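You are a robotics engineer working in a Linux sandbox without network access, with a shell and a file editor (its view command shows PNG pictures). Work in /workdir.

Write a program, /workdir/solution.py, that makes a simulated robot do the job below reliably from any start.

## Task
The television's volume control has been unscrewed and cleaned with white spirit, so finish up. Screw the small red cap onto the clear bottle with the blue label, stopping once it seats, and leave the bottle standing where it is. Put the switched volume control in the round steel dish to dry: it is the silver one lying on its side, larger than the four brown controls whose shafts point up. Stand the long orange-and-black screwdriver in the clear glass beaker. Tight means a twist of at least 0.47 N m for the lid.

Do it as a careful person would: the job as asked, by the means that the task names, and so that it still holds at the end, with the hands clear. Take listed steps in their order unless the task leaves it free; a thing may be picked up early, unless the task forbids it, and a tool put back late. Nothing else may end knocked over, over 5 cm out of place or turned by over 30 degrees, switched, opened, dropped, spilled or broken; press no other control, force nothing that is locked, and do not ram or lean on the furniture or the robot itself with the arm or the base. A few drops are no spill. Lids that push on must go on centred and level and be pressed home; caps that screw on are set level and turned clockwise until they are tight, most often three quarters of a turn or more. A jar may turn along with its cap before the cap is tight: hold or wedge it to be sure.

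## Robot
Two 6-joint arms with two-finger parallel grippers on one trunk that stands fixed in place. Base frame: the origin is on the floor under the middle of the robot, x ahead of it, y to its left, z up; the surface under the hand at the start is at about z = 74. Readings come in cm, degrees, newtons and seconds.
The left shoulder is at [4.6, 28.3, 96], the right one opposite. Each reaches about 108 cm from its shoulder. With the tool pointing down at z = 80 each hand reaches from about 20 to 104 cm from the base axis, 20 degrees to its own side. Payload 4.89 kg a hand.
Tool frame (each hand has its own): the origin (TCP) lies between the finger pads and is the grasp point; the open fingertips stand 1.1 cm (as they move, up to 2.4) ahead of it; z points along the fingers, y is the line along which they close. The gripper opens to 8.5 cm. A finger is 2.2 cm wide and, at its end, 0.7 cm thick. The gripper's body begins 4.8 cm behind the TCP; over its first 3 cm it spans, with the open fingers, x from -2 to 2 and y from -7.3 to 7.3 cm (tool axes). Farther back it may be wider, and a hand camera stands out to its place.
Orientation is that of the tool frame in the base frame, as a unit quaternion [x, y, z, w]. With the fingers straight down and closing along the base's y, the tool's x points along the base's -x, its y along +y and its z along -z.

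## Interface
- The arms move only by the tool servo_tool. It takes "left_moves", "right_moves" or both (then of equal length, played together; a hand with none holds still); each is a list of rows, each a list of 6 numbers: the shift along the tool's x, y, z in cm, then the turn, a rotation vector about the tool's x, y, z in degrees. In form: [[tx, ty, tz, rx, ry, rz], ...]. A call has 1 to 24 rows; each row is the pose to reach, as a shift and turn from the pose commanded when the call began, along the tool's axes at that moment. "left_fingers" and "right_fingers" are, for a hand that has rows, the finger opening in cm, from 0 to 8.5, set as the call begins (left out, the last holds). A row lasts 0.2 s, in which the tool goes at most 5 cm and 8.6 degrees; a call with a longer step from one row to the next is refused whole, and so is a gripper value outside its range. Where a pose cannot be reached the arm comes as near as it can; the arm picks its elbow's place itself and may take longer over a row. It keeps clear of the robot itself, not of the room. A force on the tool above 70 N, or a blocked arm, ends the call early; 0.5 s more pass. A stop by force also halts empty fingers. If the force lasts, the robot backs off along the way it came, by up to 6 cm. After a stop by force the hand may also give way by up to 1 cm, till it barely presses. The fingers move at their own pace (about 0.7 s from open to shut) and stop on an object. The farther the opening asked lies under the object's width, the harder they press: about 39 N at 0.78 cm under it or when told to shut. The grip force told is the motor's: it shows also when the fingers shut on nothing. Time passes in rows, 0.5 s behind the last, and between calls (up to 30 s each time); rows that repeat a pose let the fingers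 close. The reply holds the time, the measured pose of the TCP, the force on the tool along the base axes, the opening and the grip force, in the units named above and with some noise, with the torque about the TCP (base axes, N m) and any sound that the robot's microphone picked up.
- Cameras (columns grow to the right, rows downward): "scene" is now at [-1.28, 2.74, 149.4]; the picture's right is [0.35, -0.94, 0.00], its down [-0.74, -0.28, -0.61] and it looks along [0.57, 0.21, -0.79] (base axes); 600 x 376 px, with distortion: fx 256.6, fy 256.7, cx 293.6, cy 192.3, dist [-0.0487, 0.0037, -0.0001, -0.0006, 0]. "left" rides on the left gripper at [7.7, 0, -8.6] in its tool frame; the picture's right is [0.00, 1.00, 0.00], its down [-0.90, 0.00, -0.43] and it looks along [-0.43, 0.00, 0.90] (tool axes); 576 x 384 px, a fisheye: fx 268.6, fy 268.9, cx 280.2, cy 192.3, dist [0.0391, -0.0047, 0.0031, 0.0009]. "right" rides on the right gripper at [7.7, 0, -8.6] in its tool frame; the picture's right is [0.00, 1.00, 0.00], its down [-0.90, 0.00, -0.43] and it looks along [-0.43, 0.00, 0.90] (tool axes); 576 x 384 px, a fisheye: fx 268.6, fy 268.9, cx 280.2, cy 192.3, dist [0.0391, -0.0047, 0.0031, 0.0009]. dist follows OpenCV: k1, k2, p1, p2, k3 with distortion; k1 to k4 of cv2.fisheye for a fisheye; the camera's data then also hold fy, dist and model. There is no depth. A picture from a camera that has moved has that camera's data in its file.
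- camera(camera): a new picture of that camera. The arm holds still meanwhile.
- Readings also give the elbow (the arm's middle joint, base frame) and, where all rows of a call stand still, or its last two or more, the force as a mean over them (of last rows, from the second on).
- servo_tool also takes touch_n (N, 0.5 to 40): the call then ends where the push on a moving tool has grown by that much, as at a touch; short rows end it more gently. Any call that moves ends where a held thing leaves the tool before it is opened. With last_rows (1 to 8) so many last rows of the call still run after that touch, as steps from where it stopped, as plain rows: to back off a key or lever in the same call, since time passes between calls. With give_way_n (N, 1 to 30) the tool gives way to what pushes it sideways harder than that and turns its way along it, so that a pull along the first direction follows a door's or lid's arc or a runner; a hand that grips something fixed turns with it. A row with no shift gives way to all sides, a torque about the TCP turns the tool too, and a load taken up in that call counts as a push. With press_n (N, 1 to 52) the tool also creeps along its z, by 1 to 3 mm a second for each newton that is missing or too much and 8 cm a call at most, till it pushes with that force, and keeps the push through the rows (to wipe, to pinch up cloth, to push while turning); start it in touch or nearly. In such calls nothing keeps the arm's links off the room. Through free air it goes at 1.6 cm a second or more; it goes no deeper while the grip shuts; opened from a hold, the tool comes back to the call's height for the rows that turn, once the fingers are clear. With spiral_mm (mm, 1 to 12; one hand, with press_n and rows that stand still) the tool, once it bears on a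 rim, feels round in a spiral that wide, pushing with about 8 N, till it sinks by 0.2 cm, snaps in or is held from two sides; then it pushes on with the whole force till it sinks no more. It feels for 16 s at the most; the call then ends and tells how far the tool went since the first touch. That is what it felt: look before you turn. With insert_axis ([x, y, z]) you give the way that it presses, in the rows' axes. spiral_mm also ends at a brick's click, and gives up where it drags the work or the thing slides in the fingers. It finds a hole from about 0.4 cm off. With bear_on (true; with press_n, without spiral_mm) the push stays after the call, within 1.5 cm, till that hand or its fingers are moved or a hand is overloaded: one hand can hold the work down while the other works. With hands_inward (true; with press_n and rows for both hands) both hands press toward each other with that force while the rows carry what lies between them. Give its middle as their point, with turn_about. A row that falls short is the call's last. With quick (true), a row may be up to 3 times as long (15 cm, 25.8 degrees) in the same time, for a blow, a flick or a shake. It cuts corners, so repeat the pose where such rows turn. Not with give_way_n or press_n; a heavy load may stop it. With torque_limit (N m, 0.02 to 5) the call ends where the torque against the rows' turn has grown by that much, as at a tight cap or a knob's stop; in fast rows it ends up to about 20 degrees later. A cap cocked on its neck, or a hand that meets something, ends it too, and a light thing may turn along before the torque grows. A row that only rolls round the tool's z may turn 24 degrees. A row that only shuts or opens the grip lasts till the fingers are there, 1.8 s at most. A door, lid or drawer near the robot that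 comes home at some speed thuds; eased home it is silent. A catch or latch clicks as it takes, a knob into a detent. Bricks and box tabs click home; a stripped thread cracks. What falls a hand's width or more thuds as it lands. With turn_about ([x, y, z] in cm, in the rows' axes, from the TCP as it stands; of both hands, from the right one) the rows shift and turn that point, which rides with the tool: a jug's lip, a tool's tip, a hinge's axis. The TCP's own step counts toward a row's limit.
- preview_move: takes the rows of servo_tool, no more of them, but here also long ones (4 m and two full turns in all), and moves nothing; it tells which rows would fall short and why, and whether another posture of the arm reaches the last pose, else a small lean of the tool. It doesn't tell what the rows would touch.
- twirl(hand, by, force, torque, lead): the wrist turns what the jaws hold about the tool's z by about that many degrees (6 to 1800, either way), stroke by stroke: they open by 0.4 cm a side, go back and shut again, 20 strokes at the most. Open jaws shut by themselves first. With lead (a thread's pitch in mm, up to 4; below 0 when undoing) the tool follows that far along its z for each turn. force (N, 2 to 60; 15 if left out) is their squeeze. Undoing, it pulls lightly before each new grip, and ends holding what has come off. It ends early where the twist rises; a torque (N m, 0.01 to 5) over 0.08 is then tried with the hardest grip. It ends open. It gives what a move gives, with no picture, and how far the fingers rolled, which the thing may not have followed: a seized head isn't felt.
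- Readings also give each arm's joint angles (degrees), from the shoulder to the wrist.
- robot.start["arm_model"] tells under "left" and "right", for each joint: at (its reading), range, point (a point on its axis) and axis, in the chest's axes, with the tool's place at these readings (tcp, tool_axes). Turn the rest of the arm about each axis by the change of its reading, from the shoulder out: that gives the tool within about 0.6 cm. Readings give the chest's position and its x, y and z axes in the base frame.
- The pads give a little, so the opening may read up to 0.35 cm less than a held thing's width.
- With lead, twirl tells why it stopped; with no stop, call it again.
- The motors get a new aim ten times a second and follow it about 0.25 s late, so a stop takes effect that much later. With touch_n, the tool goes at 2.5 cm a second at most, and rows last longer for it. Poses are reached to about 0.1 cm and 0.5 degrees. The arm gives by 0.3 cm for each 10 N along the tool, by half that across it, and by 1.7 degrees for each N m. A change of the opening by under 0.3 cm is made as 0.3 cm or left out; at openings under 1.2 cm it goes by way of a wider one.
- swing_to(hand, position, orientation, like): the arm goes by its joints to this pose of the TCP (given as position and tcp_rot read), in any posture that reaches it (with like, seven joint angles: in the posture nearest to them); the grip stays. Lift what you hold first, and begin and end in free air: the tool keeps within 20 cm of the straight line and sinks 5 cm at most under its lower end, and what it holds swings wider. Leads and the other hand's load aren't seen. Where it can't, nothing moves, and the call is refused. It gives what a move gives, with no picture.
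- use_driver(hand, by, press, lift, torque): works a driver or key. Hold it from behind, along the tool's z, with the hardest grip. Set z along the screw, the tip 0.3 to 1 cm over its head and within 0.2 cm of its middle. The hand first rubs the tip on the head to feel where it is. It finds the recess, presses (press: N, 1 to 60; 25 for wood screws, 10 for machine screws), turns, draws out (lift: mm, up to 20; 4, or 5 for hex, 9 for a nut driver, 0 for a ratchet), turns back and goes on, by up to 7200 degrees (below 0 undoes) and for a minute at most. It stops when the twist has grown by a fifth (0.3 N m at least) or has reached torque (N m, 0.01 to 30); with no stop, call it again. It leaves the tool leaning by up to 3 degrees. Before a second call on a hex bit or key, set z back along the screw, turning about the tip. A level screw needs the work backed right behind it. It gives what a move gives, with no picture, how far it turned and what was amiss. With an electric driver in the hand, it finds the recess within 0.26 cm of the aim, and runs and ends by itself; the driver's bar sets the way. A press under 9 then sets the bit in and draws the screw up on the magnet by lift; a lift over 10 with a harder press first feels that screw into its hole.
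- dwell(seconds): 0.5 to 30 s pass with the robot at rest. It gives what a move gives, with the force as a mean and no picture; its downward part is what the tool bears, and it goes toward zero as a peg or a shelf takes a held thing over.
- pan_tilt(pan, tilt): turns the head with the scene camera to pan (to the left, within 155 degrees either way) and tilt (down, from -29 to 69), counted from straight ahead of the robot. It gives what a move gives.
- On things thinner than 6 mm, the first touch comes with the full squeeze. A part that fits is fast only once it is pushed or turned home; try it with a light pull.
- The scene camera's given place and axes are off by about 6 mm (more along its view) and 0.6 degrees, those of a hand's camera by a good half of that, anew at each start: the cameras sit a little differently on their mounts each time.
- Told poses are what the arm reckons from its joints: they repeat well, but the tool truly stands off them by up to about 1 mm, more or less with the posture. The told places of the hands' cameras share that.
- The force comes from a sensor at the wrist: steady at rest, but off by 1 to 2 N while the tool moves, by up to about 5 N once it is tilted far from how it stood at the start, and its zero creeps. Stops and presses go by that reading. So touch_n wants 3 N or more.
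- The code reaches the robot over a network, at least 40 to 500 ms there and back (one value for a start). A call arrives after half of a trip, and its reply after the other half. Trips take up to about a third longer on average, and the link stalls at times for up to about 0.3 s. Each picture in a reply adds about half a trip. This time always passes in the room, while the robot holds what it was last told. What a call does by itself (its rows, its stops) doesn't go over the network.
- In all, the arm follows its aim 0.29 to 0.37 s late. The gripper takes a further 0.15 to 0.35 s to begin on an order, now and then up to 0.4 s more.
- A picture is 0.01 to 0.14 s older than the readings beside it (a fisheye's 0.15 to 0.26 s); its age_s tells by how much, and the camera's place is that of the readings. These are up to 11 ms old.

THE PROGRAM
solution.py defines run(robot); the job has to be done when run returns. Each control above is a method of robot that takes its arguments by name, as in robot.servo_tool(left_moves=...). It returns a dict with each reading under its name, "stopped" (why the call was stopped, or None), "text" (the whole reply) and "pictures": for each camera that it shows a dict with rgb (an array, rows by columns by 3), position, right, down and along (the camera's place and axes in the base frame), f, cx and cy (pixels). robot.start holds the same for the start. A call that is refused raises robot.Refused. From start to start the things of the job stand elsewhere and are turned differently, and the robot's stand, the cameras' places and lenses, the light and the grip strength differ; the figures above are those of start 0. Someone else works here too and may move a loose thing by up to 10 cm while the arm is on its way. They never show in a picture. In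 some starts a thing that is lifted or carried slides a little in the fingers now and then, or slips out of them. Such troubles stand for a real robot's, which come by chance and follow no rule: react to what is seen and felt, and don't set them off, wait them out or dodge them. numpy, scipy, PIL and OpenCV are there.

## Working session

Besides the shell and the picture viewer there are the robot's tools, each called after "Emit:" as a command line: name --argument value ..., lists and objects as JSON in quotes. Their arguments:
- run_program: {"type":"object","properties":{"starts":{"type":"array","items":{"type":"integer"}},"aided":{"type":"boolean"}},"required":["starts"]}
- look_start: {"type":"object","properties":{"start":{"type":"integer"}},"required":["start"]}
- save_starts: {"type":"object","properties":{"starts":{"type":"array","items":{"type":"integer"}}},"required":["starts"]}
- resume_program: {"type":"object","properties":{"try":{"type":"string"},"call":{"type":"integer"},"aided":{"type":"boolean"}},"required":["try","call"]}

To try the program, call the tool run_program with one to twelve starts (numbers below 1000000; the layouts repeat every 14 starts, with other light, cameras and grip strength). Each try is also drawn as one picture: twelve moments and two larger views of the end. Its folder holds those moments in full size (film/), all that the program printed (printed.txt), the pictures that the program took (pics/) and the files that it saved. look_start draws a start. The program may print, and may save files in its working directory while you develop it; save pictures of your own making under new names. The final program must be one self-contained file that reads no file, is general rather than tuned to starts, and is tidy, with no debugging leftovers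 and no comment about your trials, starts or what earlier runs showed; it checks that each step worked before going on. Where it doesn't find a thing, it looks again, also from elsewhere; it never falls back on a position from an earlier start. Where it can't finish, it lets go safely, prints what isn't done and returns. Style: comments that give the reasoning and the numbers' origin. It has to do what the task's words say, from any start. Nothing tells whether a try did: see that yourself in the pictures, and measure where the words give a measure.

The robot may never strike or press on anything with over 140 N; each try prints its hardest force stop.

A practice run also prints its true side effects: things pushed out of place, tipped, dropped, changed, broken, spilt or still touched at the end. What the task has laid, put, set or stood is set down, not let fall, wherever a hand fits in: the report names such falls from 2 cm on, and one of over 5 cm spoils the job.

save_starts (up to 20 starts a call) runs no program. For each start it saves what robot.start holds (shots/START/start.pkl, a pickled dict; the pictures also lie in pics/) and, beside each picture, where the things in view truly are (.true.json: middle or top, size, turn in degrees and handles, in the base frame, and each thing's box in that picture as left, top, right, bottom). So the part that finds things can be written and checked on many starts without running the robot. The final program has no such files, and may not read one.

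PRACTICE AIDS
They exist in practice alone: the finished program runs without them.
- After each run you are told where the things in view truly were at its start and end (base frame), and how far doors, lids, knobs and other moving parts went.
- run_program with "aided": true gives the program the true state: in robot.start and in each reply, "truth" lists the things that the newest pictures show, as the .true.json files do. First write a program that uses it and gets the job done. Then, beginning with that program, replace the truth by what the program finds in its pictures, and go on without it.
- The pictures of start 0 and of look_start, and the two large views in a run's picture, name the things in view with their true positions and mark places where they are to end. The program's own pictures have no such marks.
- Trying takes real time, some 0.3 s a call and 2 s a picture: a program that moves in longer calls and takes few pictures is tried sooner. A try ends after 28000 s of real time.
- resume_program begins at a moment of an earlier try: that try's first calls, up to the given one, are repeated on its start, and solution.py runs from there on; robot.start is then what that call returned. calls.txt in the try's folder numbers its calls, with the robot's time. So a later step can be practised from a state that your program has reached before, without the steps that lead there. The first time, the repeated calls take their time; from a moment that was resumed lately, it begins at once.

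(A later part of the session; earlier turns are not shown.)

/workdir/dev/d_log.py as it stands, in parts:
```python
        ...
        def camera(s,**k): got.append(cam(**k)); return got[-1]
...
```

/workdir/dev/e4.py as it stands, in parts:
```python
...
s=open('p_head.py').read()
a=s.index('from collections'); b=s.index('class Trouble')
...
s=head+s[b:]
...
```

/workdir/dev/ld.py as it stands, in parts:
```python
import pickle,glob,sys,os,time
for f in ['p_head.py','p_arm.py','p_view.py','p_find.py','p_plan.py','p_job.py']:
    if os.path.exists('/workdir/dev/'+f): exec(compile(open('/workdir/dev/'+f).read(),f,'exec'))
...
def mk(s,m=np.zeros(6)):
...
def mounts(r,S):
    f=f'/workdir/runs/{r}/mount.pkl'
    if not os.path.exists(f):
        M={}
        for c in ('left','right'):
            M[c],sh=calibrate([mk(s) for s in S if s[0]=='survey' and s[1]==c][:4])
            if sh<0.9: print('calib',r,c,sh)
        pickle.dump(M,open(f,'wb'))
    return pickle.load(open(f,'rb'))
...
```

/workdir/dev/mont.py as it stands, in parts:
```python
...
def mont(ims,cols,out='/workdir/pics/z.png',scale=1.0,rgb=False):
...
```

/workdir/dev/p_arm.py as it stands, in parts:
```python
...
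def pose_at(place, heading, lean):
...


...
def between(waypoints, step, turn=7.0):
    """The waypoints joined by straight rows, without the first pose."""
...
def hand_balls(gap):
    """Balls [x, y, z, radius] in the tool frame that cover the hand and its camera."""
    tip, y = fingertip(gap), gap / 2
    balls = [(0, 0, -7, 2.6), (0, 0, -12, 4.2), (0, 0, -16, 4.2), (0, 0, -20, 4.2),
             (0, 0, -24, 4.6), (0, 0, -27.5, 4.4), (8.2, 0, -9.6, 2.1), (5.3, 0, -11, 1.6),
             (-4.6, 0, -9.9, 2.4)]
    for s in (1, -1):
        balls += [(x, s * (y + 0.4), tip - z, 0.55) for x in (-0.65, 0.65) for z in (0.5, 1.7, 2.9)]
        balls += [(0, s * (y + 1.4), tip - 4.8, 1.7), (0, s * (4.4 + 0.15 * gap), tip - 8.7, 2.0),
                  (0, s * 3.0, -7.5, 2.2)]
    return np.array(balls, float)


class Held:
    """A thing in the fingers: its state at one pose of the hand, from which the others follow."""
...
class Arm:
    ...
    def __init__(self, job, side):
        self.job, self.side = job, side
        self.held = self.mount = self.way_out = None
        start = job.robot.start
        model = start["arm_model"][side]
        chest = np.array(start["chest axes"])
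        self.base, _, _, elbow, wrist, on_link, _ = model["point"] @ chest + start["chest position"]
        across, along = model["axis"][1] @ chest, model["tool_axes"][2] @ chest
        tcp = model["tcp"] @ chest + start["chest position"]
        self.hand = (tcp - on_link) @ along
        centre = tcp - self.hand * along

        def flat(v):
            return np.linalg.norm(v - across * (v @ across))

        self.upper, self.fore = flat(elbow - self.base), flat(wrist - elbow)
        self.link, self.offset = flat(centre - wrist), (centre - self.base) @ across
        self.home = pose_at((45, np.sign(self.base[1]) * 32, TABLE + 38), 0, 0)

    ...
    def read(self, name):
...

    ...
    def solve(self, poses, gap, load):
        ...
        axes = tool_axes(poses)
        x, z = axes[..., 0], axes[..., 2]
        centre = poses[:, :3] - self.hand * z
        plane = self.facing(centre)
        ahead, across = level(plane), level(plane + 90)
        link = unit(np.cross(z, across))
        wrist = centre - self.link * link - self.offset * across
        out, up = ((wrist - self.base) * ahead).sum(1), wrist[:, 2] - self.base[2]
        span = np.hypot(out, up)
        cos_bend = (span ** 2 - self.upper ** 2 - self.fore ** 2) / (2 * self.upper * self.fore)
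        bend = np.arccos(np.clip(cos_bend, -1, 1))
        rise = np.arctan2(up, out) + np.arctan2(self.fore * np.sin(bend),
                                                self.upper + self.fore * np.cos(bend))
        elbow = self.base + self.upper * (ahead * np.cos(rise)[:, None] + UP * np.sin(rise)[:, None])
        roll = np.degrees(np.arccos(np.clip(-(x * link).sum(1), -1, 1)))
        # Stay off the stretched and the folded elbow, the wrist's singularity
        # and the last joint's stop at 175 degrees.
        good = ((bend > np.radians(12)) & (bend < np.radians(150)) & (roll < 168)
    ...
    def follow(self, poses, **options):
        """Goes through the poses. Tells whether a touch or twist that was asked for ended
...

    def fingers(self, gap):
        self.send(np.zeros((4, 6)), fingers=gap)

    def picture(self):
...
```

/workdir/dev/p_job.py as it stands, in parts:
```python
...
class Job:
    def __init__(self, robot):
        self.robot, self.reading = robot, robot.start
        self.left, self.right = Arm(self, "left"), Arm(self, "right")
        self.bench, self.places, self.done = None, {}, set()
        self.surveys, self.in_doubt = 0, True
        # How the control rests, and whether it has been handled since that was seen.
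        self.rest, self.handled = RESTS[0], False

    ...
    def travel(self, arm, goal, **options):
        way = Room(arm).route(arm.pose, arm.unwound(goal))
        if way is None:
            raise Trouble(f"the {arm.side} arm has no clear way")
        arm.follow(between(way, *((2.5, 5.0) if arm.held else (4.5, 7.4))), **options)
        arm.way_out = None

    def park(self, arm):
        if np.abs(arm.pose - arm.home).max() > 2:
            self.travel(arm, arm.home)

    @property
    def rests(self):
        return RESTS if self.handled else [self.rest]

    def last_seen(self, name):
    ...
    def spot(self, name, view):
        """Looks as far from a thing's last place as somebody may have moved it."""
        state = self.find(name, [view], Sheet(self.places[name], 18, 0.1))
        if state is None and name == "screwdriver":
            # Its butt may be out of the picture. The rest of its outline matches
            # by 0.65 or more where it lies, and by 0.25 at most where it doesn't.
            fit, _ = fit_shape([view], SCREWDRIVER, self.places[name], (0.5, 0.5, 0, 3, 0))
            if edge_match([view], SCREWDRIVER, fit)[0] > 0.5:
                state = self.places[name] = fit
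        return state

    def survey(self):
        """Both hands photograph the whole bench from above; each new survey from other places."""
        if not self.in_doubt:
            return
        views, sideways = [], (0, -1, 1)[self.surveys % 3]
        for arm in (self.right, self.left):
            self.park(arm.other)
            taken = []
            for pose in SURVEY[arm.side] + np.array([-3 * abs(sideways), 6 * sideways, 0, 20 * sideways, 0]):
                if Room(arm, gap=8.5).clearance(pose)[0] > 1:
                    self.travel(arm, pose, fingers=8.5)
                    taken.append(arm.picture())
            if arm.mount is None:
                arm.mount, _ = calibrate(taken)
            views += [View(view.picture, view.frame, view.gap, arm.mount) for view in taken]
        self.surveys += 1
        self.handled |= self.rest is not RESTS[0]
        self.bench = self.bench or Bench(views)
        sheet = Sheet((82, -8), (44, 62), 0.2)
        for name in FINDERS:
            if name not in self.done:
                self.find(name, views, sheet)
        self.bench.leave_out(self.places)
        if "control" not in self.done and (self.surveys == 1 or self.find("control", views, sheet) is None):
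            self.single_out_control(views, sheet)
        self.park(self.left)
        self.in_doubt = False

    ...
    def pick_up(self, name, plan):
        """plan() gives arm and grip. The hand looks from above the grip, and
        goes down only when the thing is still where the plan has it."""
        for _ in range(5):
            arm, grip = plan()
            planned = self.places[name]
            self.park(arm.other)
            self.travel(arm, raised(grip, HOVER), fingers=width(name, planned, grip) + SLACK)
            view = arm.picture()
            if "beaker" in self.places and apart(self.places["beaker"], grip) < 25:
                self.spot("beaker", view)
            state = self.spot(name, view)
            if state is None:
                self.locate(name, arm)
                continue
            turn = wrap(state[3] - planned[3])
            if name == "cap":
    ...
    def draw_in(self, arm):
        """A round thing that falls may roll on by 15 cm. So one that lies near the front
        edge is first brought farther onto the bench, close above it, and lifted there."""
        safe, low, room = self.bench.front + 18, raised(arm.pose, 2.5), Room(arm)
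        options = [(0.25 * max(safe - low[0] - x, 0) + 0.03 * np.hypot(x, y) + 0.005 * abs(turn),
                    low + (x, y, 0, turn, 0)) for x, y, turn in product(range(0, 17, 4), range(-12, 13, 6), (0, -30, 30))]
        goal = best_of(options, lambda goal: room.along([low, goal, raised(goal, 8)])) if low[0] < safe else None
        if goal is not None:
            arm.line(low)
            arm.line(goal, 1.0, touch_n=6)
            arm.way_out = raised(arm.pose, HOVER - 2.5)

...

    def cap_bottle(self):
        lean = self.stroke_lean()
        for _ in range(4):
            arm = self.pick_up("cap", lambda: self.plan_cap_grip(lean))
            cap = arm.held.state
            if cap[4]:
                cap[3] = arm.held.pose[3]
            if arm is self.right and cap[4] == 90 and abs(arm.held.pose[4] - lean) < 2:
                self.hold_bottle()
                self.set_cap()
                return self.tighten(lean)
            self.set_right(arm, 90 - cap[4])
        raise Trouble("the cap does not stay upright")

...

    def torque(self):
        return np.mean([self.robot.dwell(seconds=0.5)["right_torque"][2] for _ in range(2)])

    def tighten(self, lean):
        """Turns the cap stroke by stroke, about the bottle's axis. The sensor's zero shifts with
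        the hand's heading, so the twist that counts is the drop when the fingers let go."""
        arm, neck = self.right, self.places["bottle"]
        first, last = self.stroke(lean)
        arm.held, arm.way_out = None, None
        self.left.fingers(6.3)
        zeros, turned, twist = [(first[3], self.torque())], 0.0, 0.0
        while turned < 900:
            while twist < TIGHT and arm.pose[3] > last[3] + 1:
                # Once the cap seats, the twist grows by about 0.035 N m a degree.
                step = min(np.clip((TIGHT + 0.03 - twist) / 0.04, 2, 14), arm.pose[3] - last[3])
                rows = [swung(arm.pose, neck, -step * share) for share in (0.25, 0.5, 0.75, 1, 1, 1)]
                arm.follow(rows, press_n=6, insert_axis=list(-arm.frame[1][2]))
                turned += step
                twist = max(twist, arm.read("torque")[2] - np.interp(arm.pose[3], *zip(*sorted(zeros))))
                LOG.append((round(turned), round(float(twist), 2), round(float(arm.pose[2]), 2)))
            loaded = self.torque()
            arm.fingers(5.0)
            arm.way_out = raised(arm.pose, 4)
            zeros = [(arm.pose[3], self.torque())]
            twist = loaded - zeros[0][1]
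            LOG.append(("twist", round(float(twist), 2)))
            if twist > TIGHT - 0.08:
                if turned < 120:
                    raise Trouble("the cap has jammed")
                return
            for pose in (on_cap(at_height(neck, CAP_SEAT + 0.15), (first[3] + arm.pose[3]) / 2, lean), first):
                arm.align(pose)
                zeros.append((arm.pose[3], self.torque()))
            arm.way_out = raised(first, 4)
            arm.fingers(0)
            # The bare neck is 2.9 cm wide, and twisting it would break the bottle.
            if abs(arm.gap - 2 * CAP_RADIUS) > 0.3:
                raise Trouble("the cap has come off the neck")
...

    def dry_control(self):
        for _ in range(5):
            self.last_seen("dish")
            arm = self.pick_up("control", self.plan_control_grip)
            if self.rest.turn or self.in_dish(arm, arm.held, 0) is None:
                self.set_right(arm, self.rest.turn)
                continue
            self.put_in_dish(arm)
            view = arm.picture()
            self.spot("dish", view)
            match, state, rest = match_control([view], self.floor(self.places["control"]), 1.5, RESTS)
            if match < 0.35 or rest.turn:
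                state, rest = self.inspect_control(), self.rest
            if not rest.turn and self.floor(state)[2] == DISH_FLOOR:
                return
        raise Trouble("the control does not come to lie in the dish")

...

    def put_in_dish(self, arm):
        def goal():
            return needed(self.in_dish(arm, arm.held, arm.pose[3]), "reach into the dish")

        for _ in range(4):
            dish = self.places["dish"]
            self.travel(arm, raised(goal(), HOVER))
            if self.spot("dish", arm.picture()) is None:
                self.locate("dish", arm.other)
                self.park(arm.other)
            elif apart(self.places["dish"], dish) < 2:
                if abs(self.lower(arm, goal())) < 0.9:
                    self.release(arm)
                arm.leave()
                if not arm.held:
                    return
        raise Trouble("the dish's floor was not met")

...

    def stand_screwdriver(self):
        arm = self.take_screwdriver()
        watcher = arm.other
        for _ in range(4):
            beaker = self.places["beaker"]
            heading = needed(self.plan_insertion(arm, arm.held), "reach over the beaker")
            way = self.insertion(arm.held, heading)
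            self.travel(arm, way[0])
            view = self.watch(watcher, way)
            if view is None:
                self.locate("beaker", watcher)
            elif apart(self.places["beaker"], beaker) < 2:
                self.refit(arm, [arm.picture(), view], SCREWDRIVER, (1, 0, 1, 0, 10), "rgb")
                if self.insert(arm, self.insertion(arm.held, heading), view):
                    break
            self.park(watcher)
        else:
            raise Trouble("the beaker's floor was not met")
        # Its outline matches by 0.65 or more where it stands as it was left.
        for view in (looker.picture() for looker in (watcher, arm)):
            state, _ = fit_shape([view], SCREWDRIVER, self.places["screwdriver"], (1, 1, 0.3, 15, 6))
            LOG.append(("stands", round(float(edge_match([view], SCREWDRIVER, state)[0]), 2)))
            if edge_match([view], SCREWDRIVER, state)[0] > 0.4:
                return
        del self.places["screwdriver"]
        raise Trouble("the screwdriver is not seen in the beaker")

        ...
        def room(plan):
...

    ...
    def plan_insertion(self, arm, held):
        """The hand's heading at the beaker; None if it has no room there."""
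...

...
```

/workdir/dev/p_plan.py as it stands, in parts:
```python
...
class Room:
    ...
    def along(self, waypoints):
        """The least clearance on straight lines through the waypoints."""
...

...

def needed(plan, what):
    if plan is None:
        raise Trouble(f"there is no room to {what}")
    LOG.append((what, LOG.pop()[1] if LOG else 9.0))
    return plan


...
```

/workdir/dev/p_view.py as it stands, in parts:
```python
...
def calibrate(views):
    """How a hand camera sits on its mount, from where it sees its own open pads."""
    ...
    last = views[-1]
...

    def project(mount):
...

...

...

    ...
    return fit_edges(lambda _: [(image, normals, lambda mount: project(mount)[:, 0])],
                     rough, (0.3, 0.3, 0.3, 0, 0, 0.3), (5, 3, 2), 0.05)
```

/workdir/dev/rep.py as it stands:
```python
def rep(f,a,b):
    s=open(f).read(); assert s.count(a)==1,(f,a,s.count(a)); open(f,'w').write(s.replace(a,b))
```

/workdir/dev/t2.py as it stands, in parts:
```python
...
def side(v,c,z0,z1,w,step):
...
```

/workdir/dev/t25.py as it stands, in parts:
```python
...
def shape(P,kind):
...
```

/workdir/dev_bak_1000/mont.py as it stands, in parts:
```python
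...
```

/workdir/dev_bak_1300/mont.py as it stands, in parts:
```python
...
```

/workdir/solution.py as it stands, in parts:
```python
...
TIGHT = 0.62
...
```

```bash
cd /workdir/dev; cat > e5.py <<'E'
from rep import rep
rep('p_arm.py','''    """Balls [x, y, z, radius] in the tool frame that cover the hand and its camera."""''',
'''    """Balls [x, y, z, radius] in the tool frame that cover the hand and its camera:
    the fingers by their given sizes, the rest as the other hand's camera shows it."""''')
rep('p_arm.py','''        self.held = self.mount = self.way_out = None
        start''','''        # Its load, the correction of its camera's mount, and the pose by which it leaves a tight place.
        self.held = self.mount = self.way_out = None
        # The lengths of its links follow from the given joint axes.
        start''')
rep('p_arm.py','''        self.home = pose_at(''','''        # Parked high over the bench's front edge, it leaves the other arm room.
        self.home = pose_at(''')
rep('p_arm.py','''        span = np.hypot(out, up)
        cos_bend = (span ** 2 - self.upper''','''        cos_bend = (out ** 2 + up ** 2 - self.upper''')
rep('p_arm.py','''    def fingers(self, gap):
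''','''    def fingers(self, gap):
        # Four rows and the 0.5 s behind them cover the fingers' delay and travel.
''')
rep('p_job.py','''        arm.follow(between(way, *((2.5, 5.0) if arm.held else (4.5, 7.4))), **options)''',
'''        # An empty hand keeps just within a row's limits; a loaded one goes about half as fast.
        arm.follow(between(way, *((2.5, 5.0) if arm.held else (4.5, 7.4))), **options)''')
rep('p_job.py','''        self.bench, self.places, self.done = None, {}, set()
''','''        # `places` has the last known state of each thing that is not in a hand.
        self.bench, self.places, self.done = None, {}, set()
''')
rep('p_job.py','''        """Looks as far from a thing's last place as somebody may have moved it."""''',
'''        """Looks as far from a thing's last place as somebody may have moved it (10 cm), and its size besides."""''')
rep('p_job.py','''    def park(self, arm):
''','''    def park(self, arm):
''')
rep('p_job.py','''    def rests(self):
''','''    def rests(self):
        """The ways in which the control may be lying now."""
''')
rep('p_job.py','''                arm.mount, _ = calibrate(taken)''','''                arm.mount = calibrate(taken)''')
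rep('p_view.py','''                     rough, (0.3, 0.3, 0.3, 0, 0, 0.3), (5, 3, 2), 0.05)''','''                     rough, (0.3, 0.3, 0.3, 0, 0, 0.3), (5, 3, 2), 0.05)[0]''')
rep('ld.py','''M[c],sh=calibrate([mk(s) for s in S if s[0]=='survey' and s[1]==c][:4])
            if sh<0.9: print('calib',r,c,sh)''','''M[c]=calibrate([mk(s) for s in S if s[0]=='survey' and s[1]==c][:4])''')
rep('p_job.py','''        options = [(0.25 * max(safe - low[0] - x, 0) + 0.03 * np.hypot(x, y) + 0.005 * abs(turn),
                    low + (x, y, 0, turn, 0)) for x, y, turn in product(range(0, 17, 4), range(-12, 13, 6), (0, -30, 30))]
''','''        options = [(0.25 * max(safe - low[0] - x, 0) + 0.03 * np.hypot(x, y) + 0.005 * abs(turn),
                    low + (x, y, 0, turn, 0))
                   for x, y, turn in product(range(0, 17, 4), range(-12, 13, 6), (0, -30, 30))]
''')
rep('p_job.py','''            arm, grip = plan
            free = room(plan)
            return -np.inf if free < -0.3 or self.plan_insertion(arm, Held("screwdriver", state, grip)) is None else free
''','''            arm, grip = plan
            free = room(plan)
            serves = free > -0.3 and self.plan_insertion(arm, Held("screwdriver", state, grip)) is not None
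            return free if serves else -np.inf
''')
rep('p_job.py','''    def cap_bottle(self):
''','''    def cap_bottle(self):
        """The right hand takes the cap in the grip that will turn it; one that has fallen over is stood up first."""
''')
rep('p_job.py','''    def torque(self):
''','''    def torque(self):
        """The right wrist's torque about the upright, at rest."""
''')
rep('p_job.py','''        self.left.fingers(6.3)
''','''        # About 25 N on the bottle keeps it from turning along.
        self.left.fingers(6.3)
''')
rep('p_job.py','''            if twist > TIGHT - 0.08:
                if turned < 120:
''','''            if twist > TIGHT - 0.08:
                # A sound thread takes about three quarters of a turn.
                if turned < 120:
''')
rep('p_job.py','''    def dry_control(self):
''','''    def dry_control(self):
        """Lays the control in the dish the same way up as it lay on the bench, and looks that it lies so."""
''')
rep('p_job.py','''            if match < 0.35 or rest.turn:
''','''            # The shiny dish shows false edges, so a weak match is checked from more sides.
            if match < 0.35 or rest.turn:
''')
rep('p_job.py','''    def put_in_dish(self, arm):
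''','''    def put_in_dish(self, arm):
        """Lets go only on a touch at the height of the dish's floor, which is 1.4 cm above the bench."""
''')
rep('p_job.py','''    def stand_screwdriver(self):
''','''    def stand_screwdriver(self):
        """One hand stands it in the beaker, tip down, while the other one watches from the side."""
''')
rep('p_plan.py','''def needed(plan, what):
''','''def needed(plan, what):
    """A plan that the job cannot go on without."""
''')
E
python e5.py; ./build.sh; awk 'length>120{print FILENAME": "FNR": "length}' ../solution.py
cat > unused.py <<'E'
import ast,re,collections
src=open('/workdir/solution.py').read(); T=ast.parse(src)
loads=collections.Counter(n.id for n in ast.walk(T) if isinstance(n,ast.Name) and isinstance(n.ctx,ast.Load))
attrs=collections.Counter(n.attr for n in ast.walk(T) if isinstance(n,ast.Attribute) and isinstance(n.ctx,ast.Load))
strs={n.value for n in ast.walk(T) if isinstance(n,ast.Constant) and isinstance(n.value,str)}
for n in ast.walk(T):
    if isinstance(n,(ast.FunctionDef,ast.ClassDef)) and not loads[n.name] and not attrs[n.name] and n.name not in strs and not n.name.startswith('__'): print('def unused',n.name)
    if isinstance(n,ast.Attribute) and isinstance(n.ctx,ast.Store) and not attrs[n.attr]: print('attr unused',n.attr)
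    if isinstance(n,ast.FunctionDef):
        L={m.id for m in ast.walk(n) if isinstance(m,ast.Name) and isinstance(m.ctx,ast.Load)}
        S={m.id for m in ast.walk(n) if isinstance(m,ast.Name) and isinstance(m.ctx,ast.Store)}|{a.arg for a in n.args.args}
        u=S-L-{'_','self'}
        if u: print(n.name,u)
for n in T.body:
    if isinstance(n,ast.Assign):
        for m in ast.walk(n):
            if isinstance(m,ast.Name) and isinstance(m.ctx,ast.Store) and not loads[m.id] and m.id!='_': print('global',m.id)
import builtins
defined={n.id for n in ast.walk(T) if isinstance(n,ast.Name) and isinstance(n.ctx,ast.Store)}|{n.name for n in ast.walk(T) if isinstance(n,(ast.FunctionDef,ast.ClassDef,ast.ExceptHandler))}|{a.arg for a in ast.walk(T) if isinstance(a,ast.arg)}|{(a.asname or a.name) for a in ast.walk(T) if isinstance(a,ast.alias)}|set(dir(builtins))
print('undefined',set(loads)-defined)
E
python unused.py; wc -l ../solution.py
```

```text
def unused run
undefined set()
1739 ../solution.py
```

Emit:
run_program --starts '[80,81,82,83,84,85,86,87,88,89,90,91]'

```text
start 80: the program ran to its end; ended at 350 s after 192 calls; force stops 0; side effects: none; picture: runs/033_start80/film.png
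truly, at the start (base frame, cm): white spirit bottle middle [79.8, -2.7, 86.1], turned 171.0 degrees; switched volume control middle [94.9, 3.7, 75.2], turned 78.0 degrees; steel parts dish middle [70.2, 33.6, 76.1], turned 179.0 degrees; cross screwdriver middle [61.1, -11.6, 75.5], turned 100.0 degrees; lab beaker middle [70.8, -44.0, 78.7], turned 37.0 degrees
truly, at the end (base frame, cm): white spirit bottle middle [79.8, -2.9, 86.1], turned 171.0 degrees; switched volume control middle [70.2, 33.7, 76.6], turned 78.0 degrees; steel parts dish middle [70.2, 33.6, 76.1], turned 179.0 degrees; cross screwdriver middle [72.4, -44.3, 83.7], turned 167.0 degrees; lab beaker middle [70.8, -44.0, 78.7], turned 37.0 degrees
truly, parts that move: meter range dial turns from 0 (shut) to 180 (open) degrees: 0 at the start, 0 to 0 on the way, 0 at the end; temperature dial turns from 0 (shut) to 270 (open) degrees: 0 at the start, 0 to 0 on the way, 0 at the end; soldering station switch turns from 0 (shut) to 24 (open) degrees: -0 at the start, -0 to -0 on the way, -0 at the end; black tuning shaft turns from 0 (shut) to 270 (open) degrees: -0 at the start, -0 to -0 on the way, -0 at the end; nylon tuning sleeve turns from 0 (shut) to 300 (open) degrees: -0 at the start, -0 to -0 on the way, -0 at the end; 50K control shaft turns from 0 (shut) to 280 (open) degrees: 0 at the start, 0 to 0 on the way, 0 at the end; 1M control shaft turns from 0 (shut) to 280 (open) degrees: 0 at the start, 0 to 0 on the way, 0 at the end; volume shaft turns from 0 (shut) to 300 (open) degrees: 0 at the start, 0 to 0 on the way, 0 at the end

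start 81: the program ran to its end; ended at 406 s after 200 calls; force stops 0; side effects: none; picture: runs/033_start81/film.png
truly, at the start (base frame, cm): white spirit bottle middle [89.4, -9.1, 86.1], turned 90.0 degrees; switched volume control middle [86.3, 5.1, 75.2], turned -16.0 degrees; steel parts dish middle [70.3, 20.1, 76.1], turned 17.0 degrees; cross screwdriver middle [68.4, -34.1, 75.5], turned -177.0 degrees; lab beaker middle [66.4, -7.5, 78.7], turned -144.0 degrees
truly, at the end (base frame, cm): white spirit bottle middle [89.4, -9.2, 86.1], turned 90.0 degrees; switched volume control middle [70.3, 20.0, 76.6], turned -87.0 degrees; steel parts dish middle [70.3, 20.1, 76.1], turned 17.0 degrees; cross screwdriver middle [67.8, -7.2, 83.7], turned -156.0 degrees; lab beaker middle [66.4, -7.5, 78.7], turned -144.0 degrees
truly, parts that move: meter range dial turns from 0 (shut) to 180 (open) degrees: 0 at the start, 0 to 0 on the way, 0 at the end; temperature dial turns from 0 (shut) to 270 (open) degrees: 0 at the start, 0 to 0 on the way, 0 at the end; soldering station switch turns from 0 (shut) to 24 (open) degrees: -0 at the start, -0 to -0 on the way, -0 at the end; black tuning shaft turns from 0 (shut) to 270 (open) degrees: -0 at the start, -0 to -0 on the way, -0 at the end; nylon tuning sleeve turns from 0 (shut) to 300 (open) degrees: -0 at the start, -0 to -0 on the way, -0 at the end; volume shaft turns from 0 (shut) to 300 (open) degrees: 0 at the start, 0 to 0 on the way, 0 at the end; 50K control shaft turns from 0 (shut) to 280 (open) degrees: 0 at the start, 0 to 0 on the way, 0 at the end; 250K control shaft turns from 0 (shut) to 280 (open) degrees: 0 at the start, 0 to 0 on the way, 0 at the end

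start 82: the program ran to its end; ended at 363 s after 198 calls; force stops 0; side effects: none; picture: runs/033_start82/film.png
truly, at the start (base frame, cm): white spirit bottle middle [91.4, -8.4, 86.1], turned -58.0 degrees; switched volume control middle [84.7, 4.5, 75.2], turned -27.0 degrees; steel parts dish middle [59.1, 37.2, 76.1], turned -90.0 degrees; cross screwdriver middle [72.8, -3.4, 75.5], turned 1.0 degrees; lab beaker middle [56.9, -20.0, 78.7], turned -141.0 degrees
truly, at the end (base frame, cm): white spirit bottle middle [91.4, -8.5, 86.1], turned -59.0 degrees; switched volume control middle [59.3, 37.2, 76.6], turned 9.0 degrees; steel parts dish middle [59.1, 37.2, 76.1], turned -90.0 degrees; cross screwdriver middle [58.4, -19.9, 83.7], turned -162.0 degrees; lab beaker middle [56.9, -20.0, 78.7], turned -141.0 degrees; volume shaft middle [62.1, 38.3, 76.6], turned to 0.0 degrees (shut 0.0, open 300.0)
truly, parts that move: soldering station switch turns from 0 (shut) to 24 (open) degrees: -0 at the start, -0 to -0 on the way, -0 at the end; volume shaft turns from 0 (shut) to 300 (open) degrees: 0 at the start, 0 to 0 on the way, 0 at the end; meter range dial turns from 0 (shut) to 180 (open) degrees: 0 at the start, 0 to 0 on the way, 0 at the end; temperature dial turns from 0 (shut) to 270 (open) degrees: 0 at the start, 0 to 0 on the way, 0 at the end; black tuning shaft turns from 0 (shut) to 270 (open) degrees: -0 at the start, -0 to -0 on the way, -0 at the end; nylon tuning sleeve turns from 0 (shut) to 300 (open) degrees: -0 at the start, -0 to -0 on the way, -0 at the end; 1M control shaft turns from 0 (shut) to 280 (open) degrees: 0 at the start, 0 to 0 on the way, 0 at the end; 50K control shaft turns from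 0 (shut) to 280 (open) degrees: 0 at the start, 0 to 0 on the way, 0 at the end

start 83: the program ran to its end; ended at 333 s after 178 calls; force stops 0; side effects: none; picture: runs/033_start83/film.png
truly, at the start (base frame, cm): white spirit bottle middle [88.5, -5.3, 86.1], turned -49.0 degrees; switched volume control middle [85.6, 8.1, 75.2], turned -126.0 degrees; steel parts dish middle [64.5, 20.4, 76.1], turned -31.0 degrees; cross screwdriver middle [60.4, -12.2, 75.5], turned 38.0 degrees; lab beaker middle [76.0, -4.0, 78.7], turned -8.0 degrees
truly, at the end (base frame, cm): white spirit bottle middle [88.4, -5.4, 86.1], turned -50.0 degrees; switched volume control middle [63.9, 19.7, 76.6], turned -126.0 degrees; steel parts dish middle [64.5, 20.4, 76.1], turned -31.0 degrees; cross screwdriver middle [77.7, -3.9, 83.7], turned 178.0 degrees; lab beaker middle [76.0, -4.0, 78.7], turned -8.0 degrees; volume shaft middle [62.6, 17.0, 76.6], turned to -0.0 degrees (shut 0.0, open 300.0)
truly, parts that move: meter range dial turns from 0 (shut) to 180 (open) degrees: 0 at the start, 0 to 0 on the way, 0 at the end; temperature dial turns from 0 (shut) to 270 (open) degrees: 0 at the start, 0 to 0 on the way, 0 at the end; soldering station switch turns from 0 (shut) to 24 (open) degrees: -0 at the start, -0 to -0 on the way, -0 at the end; volume shaft turns from 0 (shut) to 300 (open) degrees: 0 at the start, 0 to 0 on the way, -0 at the end; black tuning shaft turns from 0 (shut) to 270 (open) degrees: -0 at the start, -0 to -0 on the way, -0 at the end; nylon tuning sleeve turns from 0 (shut) to 300 (open) degrees: -0 at the start, -0 to -0 on the way, -0 at the end; 50K control shaft turns from 0 (shut) to 280 (open)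 degrees: 0 at the start, 0 to 0 on the way, 0 at the end; channel shaft turns from 0 (shut) to 330 (open) degrees: 0 at the start, 0 to 0 on the way, 0 at the end

start 84: the program ran to its end; ended at 362 s after 196 calls; force stops 0; side effects: none; picture: runs/033_start84/film.png
truly, at the start (base frame, cm): white spirit bottle middle [87.2, -12.2, 86.1], turned 24.0 degrees; switched volume control middle [79.4, 8.9, 75.2], turned -129.0 degrees; steel parts dish middle [62.7, 25.1, 76.1], turned -175.0 degrees; cross screwdriver middle [57.9, -10.6, 75.5], turned 96.0 degrees; lab beaker middle [73.8, -13.6, 78.7], turned 88.0 degrees
truly, at the end (base frame, cm): white spirit bottle middle [87.2, -12.3, 86.1], turned 24.0 degrees; switched volume control middle [62.6, 25.2, 76.6], turned -71.0 degrees; steel parts dish middle [62.7, 25.1, 76.1], turned -175.0 degrees; cross screwdriver middle [75.3, -13.2, 83.7], turned -167.0 degrees; lab beaker middle [73.8, -13.6, 78.7], turned 88.0 degrees
truly, parts that move: soldering station switch turns from 0 (shut) to 24 (open) degrees: -0 at the start, -0 to -0 on the way, -0 at the end; volume shaft turns from 0 (shut) to 300 (open) degrees: 0 at the start, 0 to 0 on the way, 0 at the end; meter range dial turns from 0 (shut) to 180 (open) degrees: 0 at the start, 0 to 0 on the way, 0 at the end; temperature dial turns from 0 (shut) to 270 (open) degrees: 0 at the start, 0 to 0 on the way, 0 at the end; black tuning shaft turns from 0 (shut) to 270 (open) degrees: -0 at the start, -0 to -0 on the way, -0 at the end; nylon tuning sleeve turns from 0 (shut) to 300 (open) degrees: -0 at the start, -0 to -0 on the way, -0 at the end; 1M control shaft turns from 0 (shut) to 280 (open) degrees: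 0 at the start, 0 to 0 on the way, 0 at the end; 50K control shaft turns from 0 (shut) to 280 (open) degrees: 0 at the start, 0 to 0 on the way, 0 at the end

start 85: the program ran to its end; ended at 738 s after 350 calls; force stops 0; side effects: none; picture: runs/033_start85/film.png
truly, at the start (base frame, cm): white spirit bottle middle [87.5, -5.9, 86.1], turned -145.0 degrees; switched volume control middle [97.3, 4.5, 75.2], turned -58.0 degrees; steel parts dish middle [55.8, 28.7, 76.1], turned -167.0 degrees; cross screwdriver middle [62.4, -7.6, 75.5], turned -73.0 degrees; lab beaker middle [69.0, -36.8, 78.7], turned 94.0 degrees
truly, at the end (base frame, cm): white spirit bottle middle [87.5, -6.1, 86.1], turned -149.0 degrees; switched volume control middle [55.9, 28.8, 76.6], turned -57.0 degrees; steel parts dish middle [55.8, 28.7, 76.1], turned -167.0 degrees; cross screwdriver middle [70.9, -36.8, 83.9], turned 175.0 degrees; lab beaker middle [69.0, -36.8, 78.7], turned 94.0 degrees; volume shaft middle [58.0, 26.7, 76.6], turned to 0.0 degrees (shut 0.0, open 300.0)
truly, parts that move: soldering station switch turns from 0 (shut) to 24 (open) degrees: -0 at the start, -0 to -0 on the way, -0 at the end; meter range dial turns from 0 (shut) to 180 (open) degrees: 0 at the start, 0 to 0 on the way, 0 at the end; temperature dial turns from 0 (shut) to 270 (open) degrees: 0 at the start, 0 to 0 on the way, 0 at the end; nylon tuning sleeve turns from 0 (shut) to 300 (open) degrees: -0 at the start, -0 to -0 on the way, -0 at the end; volume shaft turns from 0 (shut) to 300 (open) degrees: 0 at the start, 0 to 0 on the way, 0 at the end; 1M control shaft turns from 0 (shut) to 280 (open) degrees: 0 at the start, 0 to 0 on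 the way, 0 at the end; 50K control shaft turns from 0 (shut) to 280 (open) degrees: 0 at the start, 0 to 0 on the way, 0 at the end; 250K control shaft turns from 0 (shut) to 280 (open) degrees: 0 at the start, 0 to 0 on the way, 0 at the end
Trouble: the cap slipped out of the fingers.
Trouble: the right arm stopped: stopped in row 9 (right hand): the held thing left the tool; the commanded pose is now the measured one.
Trouble: the cap slipped out of the fingers.
Trouble: the screwdriver slipped out of the fingers.

start 86: the program ran to its end; ended at 358 s after 182 calls; force stops 0; side effects: none; picture: runs/033_start86/film.png
truly, at the start (base frame, cm): white spirit bottle middle [88.9, -3.3, 86.1], turned -51.0 degrees; switched volume control middle [103.2, 8.8, 75.2], turned 82.0 degrees; steel parts dish middle [56.1, 38.5, 76.1], turned -86.0 degrees; cross screwdriver middle [57.0, 7.2, 75.5], turned 153.0 degrees; lab beaker middle [73.1, 1.7, 78.7], turned -162.0 degrees
truly, at the end (base frame, cm): white spirit bottle middle [88.9, -3.4, 86.1], turned -52.0 degrees; switched volume control middle [56.1, 39.6, 76.6], turned 82.0 degrees; steel parts dish middle [56.1, 38.5, 76.1], turned -86.0 degrees; cross screwdriver middle [74.4, 2.2, 83.6], turned -157.0 degrees; lab beaker middle [73.0, 1.6, 78.7], turned -163.0 degrees
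truly, parts that move: soldering station switch turns from 0 (shut) to 24 (open) degrees: -0 at the start, -0 to -0 on the way, -0 at the end; meter range dial turns from 0 (shut) to 180 (open) degrees: 0 at the start, 0 to 0 on the way, 0 at the end; temperature dial turns from 0 (shut) to 270 (open) degrees: 0 at the start, 0 to 0 on the way, 0 at the end; nylon tuning sleeve turns from 0 (shut) to 300 (open) degrees: -0 at the start, -0 to -0 on the way, -0 at the end; 50K control shaft turns from 0 (shut) to 280 (open) degrees: 0 at the start, 0 to 0 on the way, 0 at the end; channel shaft turns from 0 (shut) to 330 (open) degrees: 0 at the start, 0 to 0 on the way, 0 at the end; 500R control shaft turns from 0 (shut) to 280 (open) degrees: 0 at the start, 0 to 0 on the way, 0 at the end; 1M control shaft turns from 0 (shut) to 280 (open) degrees: 0 at the start, 0 to 0 on the way, 0 at the end

start 87: the program ran to its end; ended at 466 s after 195 calls; force stops 0; side effects: none; picture: runs/033_start87/film.png
truly, at the start (base frame, cm): white spirit bottle middle [80.7, -6.5, 86.1], turned 136.0 degrees; switched volume control middle [95.4, -5.0, 75.2], turned 0.0 degrees; steel parts dish middle [59.5, 16.6, 76.1], turned -127.0 degrees; cross screwdriver middle [53.9, -15.7, 75.5], turned 42.0 degrees; lab beaker middle [66.2, -38.8, 78.7], turned 158.0 degrees
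truly, at the end (base frame, cm): white spirit bottle middle [80.7, -6.5, 86.1], turned 136.0 degrees; switched volume control middle [59.4, 16.6, 76.6], turned -27.0 degrees; steel parts dish middle [59.5, 16.6, 76.1], turned -127.0 degrees; cross screwdriver middle [67.5, -39.3, 83.6], turned 169.0 degrees; lab beaker middle [66.1, -38.8, 78.7], turned 158.0 degrees
truly, parts that move: soldering station switch turns from 0 (shut) to 24 (open) degrees: -0 at the start, -0 to -0 on the way, -0 at the end; temperature dial turns from 0 (shut) to 270 (open) degrees: 0 at the start, 0 to 0 on the way, 0 at the end; meter range dial turns from 0 (shut) to 180 (open) degrees: 0 at the start, 0 to 0 on the way, 0 at the end; nylon tuning sleeve turns from 0 (shut) to 300 (open) degrees: -0 at the start, -0 to -0 on the way, -0 at the end; black tuning shaft turns from 0 (shut) to 270 (open) degrees: -0 at the start, -0 to -0 on the way, -0 at the end; 1M control shaft turns from 0 (shut) to 280 (open) degrees: 0 at the start, 0 to 0 on the way, 0 at the end; 50K control shaft turns from 0 (shut) to 280 (open) degrees: 0 at the start, 0 to 0 on the way, 0 at the end; 500R control shaft turns from 0 (shut) to 280 (open) degrees: 0 at the start, 0 to 0 on the way, 0 at the end

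start 88: the program ran to its end; ended at 345 s after 174 calls; force stops 0; side effects: none; picture: runs/033_start88/film.png
truly, at the start (base frame, cm): white spirit bottle middle [88.5, -15.8, 86.1], turned 179.0 degrees; switched volume control middle [98.4, 0.5, 75.2], turned -108.0 degrees; steel parts dish middle [59.6, 27.1, 76.1], turned 91.0 degrees; cross screwdriver middle [68.3, -18.2, 75.5], turned 177.0 degrees; lab beaker middle [63.9, -32.1, 78.7], turned -127.0 degrees
truly, at the end (base frame, cm): white spirit bottle middle [88.4, -15.9, 86.1], turned 179.0 degrees; switched volume control middle [59.9, 27.0, 76.6], turned -108.0 degrees; steel parts dish middle [59.6, 27.1, 76.1], turned 91.0 degrees; cross screwdriver middle [65.7, -32.3, 83.9], turned 176.0 degrees; lab beaker middle [63.9, -32.1, 78.7], turned -127.0 degrees
truly, parts that move: meter range dial turns from 0 (shut) to 180 (open) degrees: 0 at the start, 0 to 0 on the way, 0 at the end; temperature dial turns from 0 (shut) to 270 (open) degrees: 0 at the start, 0 to 0 on the way, 0 at the end; soldering station switch turns from 0 (shut) to 24 (open) degrees: -0 at the start, -0 to -0 on the way, -0 at the end; volume shaft turns from 0 (shut) to 300 (open) degrees: 0 at the start, 0 to 0.1 on the way, 0.1 at the end; black tuning shaft turns from 0 (shut) to 270 (open) degrees: -0 at the start, -0 to -0 on the way, -0 at the end; nylon tuning sleeve turns from 0 (shut) to 300 (open) degrees: -0 at the start, -0 to -0 on the way, -0 at the end; 1M control shaft turns from 0 (shut) to 280 (open) degrees: 0 at the start, 0 to 0 on the way, 0 at the end; 50K control shaft turns from 0 (shut) to 280 (open) degrees: 0 at the start, 0 to 0 on the way, 0 at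 the end

start 89: the program ran to its end; ended at 368 s after 193 calls; force stops 0; side effects: none; picture: runs/033_start89/film.png
truly, at the start (base frame, cm): white spirit bottle middle [95.2, -1.9, 86.1], turned 151.0 degrees; switched volume control middle [84.8, -0.8, 75.2], turned 95.0 degrees; steel parts dish middle [58.6, 28.0, 76.1], turned -179.0 degrees; cross screwdriver middle [57.0, -14.8, 75.5], turned 47.0 degrees; lab beaker middle [72.0, -34.4, 78.7], turned 26.0 degrees
truly, at the end (base frame, cm): white spirit bottle middle [95.2, -2.0, 86.1], turned 150.0 degrees; switched volume control middle [58.7, 27.9, 76.6], turned 94.0 degrees; steel parts dish middle [58.6, 28.0, 76.1], turned -179.0 degrees; cross screwdriver middle [73.6, -34.4, 83.6], turned 174.0 degrees; lab beaker middle [72.0, -34.4, 78.7], turned 26.0 degrees
truly, parts that move: soldering station switch turns from 0 (shut) to 24 (open) degrees: -0 at the start, -0 to -0 on the way, -0 at the end; meter range dial turns from 0 (shut) to 180 (open) degrees: 0 at the start, 0 to 0 on the way, 0 at the end; temperature dial turns from 0 (shut) to 270 (open) degrees: 0 at the start, 0 to 0 on the way, 0 at the end; volume shaft turns from 0 (shut) to 300 (open) degrees: 0 at the start, 0 to 0 on the way, 0 at the end; black tuning shaft turns from 0 (shut) to 270 (open) degrees: -0 at the start, -0 to -0 on the way, -0 at the end; nylon tuning sleeve turns from 0 (shut) to 300 (open) degrees: -0 at the start, -0 to -0 on the way, -0 at the end; 50K control shaft turns from 0 (shut) to 280 (open) degrees: 0 at the start, 0 to 0 on the way, 0 at the end; channel shaft turns from 0 (shut) to 330 (open) degrees: 0 at the start, 0 to 0 on the way, 0 at the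 end

start 90: the program ran to its end; ended at 361 s after 179 calls; force stops 0; side effects: none; picture: runs/033_start90/film.png
truly, at the start (base frame, cm): white spirit bottle middle [80.7, -7.1, 86.1], turned -72.0 degrees; switched volume control middle [92.2, 1.1, 75.2], turned 3.0 degrees; steel parts dish middle [57.4, 30.4, 76.1], turned 74.0 degrees; cross screwdriver middle [57.8, -29.4, 75.5], turned 120.0 degrees; lab beaker middle [53.6, -5.6, 78.7], turned 129.0 degrees
truly, at the end (base frame, cm): white spirit bottle middle [80.7, -7.2, 86.1], turned -71.0 degrees; switched volume control middle [57.6, 30.4, 76.6], turned 2.0 degrees; steel parts dish middle [57.4, 30.4, 76.1], turned 74.0 degrees; cross screwdriver middle [54.9, -5.0, 83.7], turned -154.0 degrees; lab beaker middle [53.6, -5.6, 78.7], turned 129.0 degrees; volume shaft middle [60.5, 31.1, 76.6], turned to 0.0 degrees (shut 0.0, open 300.0)
truly, parts that move: soldering station switch turns from 0 (shut) to 24 (open) degrees: -0 at the start, -0 to -0 on the way, -0 at the end; meter range dial turns from 0 (shut) to 180 (open) degrees: 0 at the start, 0 to 0 on the way, 0 at the end; temperature dial turns from 0 (shut) to 270 (open) degrees: 0 at the start, 0 to 0 on the way, 0 at the end; black tuning shaft turns from 0 (shut) to 270 (open) degrees: -0 at the start, -0 to -0 on the way, -0 at the end; nylon tuning sleeve turns from 0 (shut) to 300 (open) degrees: -0 at the start, -0 to -0 on the way, -0 at the end; volume shaft turns from 0 (shut) to 300 (open) degrees: 0 at the start, 0 to 0 on the way, 0 at the end; 1M control shaft turns from 0 (shut) to 280 (open) degrees: 0 at the start, 0 to 0 on the way, 0 at the end; 50K control shaft turns from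 0 (shut) to 280 (open) degrees: 0 at the start, 0 to 0 on the way, 0 at the end

start 91: the program ran to its end; ended at 323 s after 177 calls; force stops 0; side effects: none; picture: runs/033_start91/film.png
truly, at the start (base frame, cm): white spirit bottle middle [84.9, -9.0, 86.1], turned -12.0 degrees; switched volume control middle [79.8, 5.6, 75.2], turned 35.0 degrees; steel parts dish middle [67.4, 31.4, 76.1], turned 103.0 degrees; cross screwdriver middle [54.7, -22.6, 75.5], turned -71.0 degrees; lab beaker middle [69.8, -11.8, 78.7], turned -162.0 degrees
truly, at the end (base frame, cm): white spirit bottle middle [84.9, -9.1, 86.1], turned -12.0 degrees; switched volume control middle [67.7, 31.4, 76.6], turned 35.0 degrees; steel parts dish middle [67.4, 31.4, 76.1], turned 103.0 degrees; cross screwdriver middle [71.1, -11.2, 83.6], turned -167.0 degrees; lab beaker middle [69.7, -11.8, 78.7], turned -162.0 degrees
truly, parts that move: soldering station switch turns from 0 (shut) to 24 (open) degrees: -0 at the start, -0 to -0 on the way, -0 at the end; meter range dial turns from 0 (shut) to 180 (open) degrees: 0 at the start, 0 to 0 on the way, 0 at the end; temperature dial turns from 0 (shut) to 270 (open) degrees: 0 at the start, 0 to 0 on the way, 0 at the end; volume shaft turns from 0 (shut) to 300 (open) degrees: 0 at the start, 0 to 0 on the way, 0 at the end; black tuning shaft turns from 0 (shut) to 270 (open) degrees: -0 at the start, -0 to -0 on the way, -0 at the end; nylon tuning sleeve turns from 0 (shut) to 300 (open) degrees: -0 at the start, -0 to -0 on the way, -0 at the end; 1M control shaft turns from 0 (shut) to 280 (open) degrees: 0 at the start, 0 to 0 on the way, 0 at the end; 50K control shaft turns from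 0 (shut) to 280 (open) degrees: 0 at the start, 0 to 0 on the way, 0 at the end
```

```bash
cd /workdir/runs; ls 033_start85 033_start85/film; ls 033_start85/pics | head -5; cat 033_start85/printed.txt; sed -n 60,75p 033_start85/calls.txt | cut -c1-200; cp ../solution.py ../solution_033.py
```

```text
033_start85:
calls.txt
film
film.png
pics
printed.txt
solution.py

033_start85/film:
00_0s.png
01_25s.png
02_74s.png
03_102s.png
04_133s.png
05_184s.png
06_258s.png
07_329s.png
08_408s.png
09_506s.png
10_630s.png
11_738s.png
000_left.json
000_left.png
000_right.json
000_right.png
000_scene.json
Trouble: the cap slipped out of the fingers.
Trouble: the right arm stopped: stopped in row 9 (right hand): the held thing left the tool; the commanded pose is now the measured one.
Trouble: the cap slipped out of the fingers.
Trouble: the screwdriver slipped out of the fingers.
60 130.1 s dwell
61 130.5 s camera
62 133.1 s servo_tool
63 134.4 s dwell
64 134.7 s camera
65 150.0 s servo_tool
66 154.2 s servo_tool
67 155.5 s dwell
68 155.8 s camera
69 157.2 s servo_tool
70 162.2 s servo_tool
71 164.5 s servo_tool
72 167.1 s servo_tool
73 169.6 s servo_tool
74 172.3 s servo_tool
75 176.2 s servo_tool
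```

View /workdir/runs/033_start85/film.png

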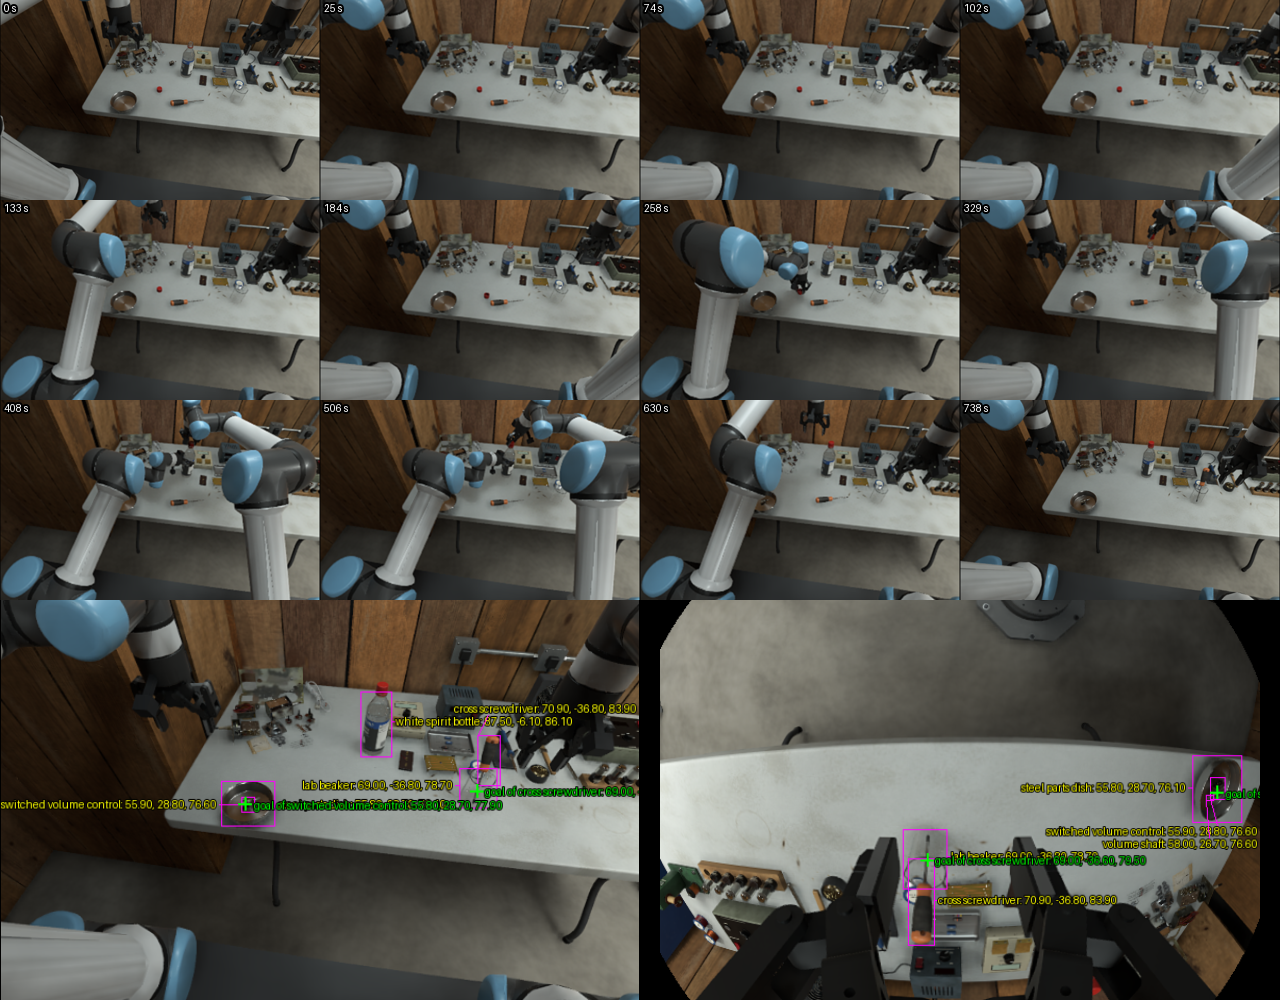

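```bash
cd /workdir/dev; cat > ends.py <<'E'
import sys,glob,cv2
from mont import mont
ims=[]
for d in sorted(glob.glob(f'/workdir/runs/{sys.argv[1]}_*')):
    im=cv2.imread(sorted(glob.glob(d+'/film/*.png'))[-1]); h,w=im.shape[:2]
    im=im[int(.08*h):int(.68*h),int(.25*w):int(.92*w)].copy()
    cv2.putText(im,d.split('start')[1],(4,16),0,0.6,(0,255,255),2); ims.append(im)
mont(ims,3,scale=1.3); print(h,w)
E
python ends.py 033
```

```text
400 640
```

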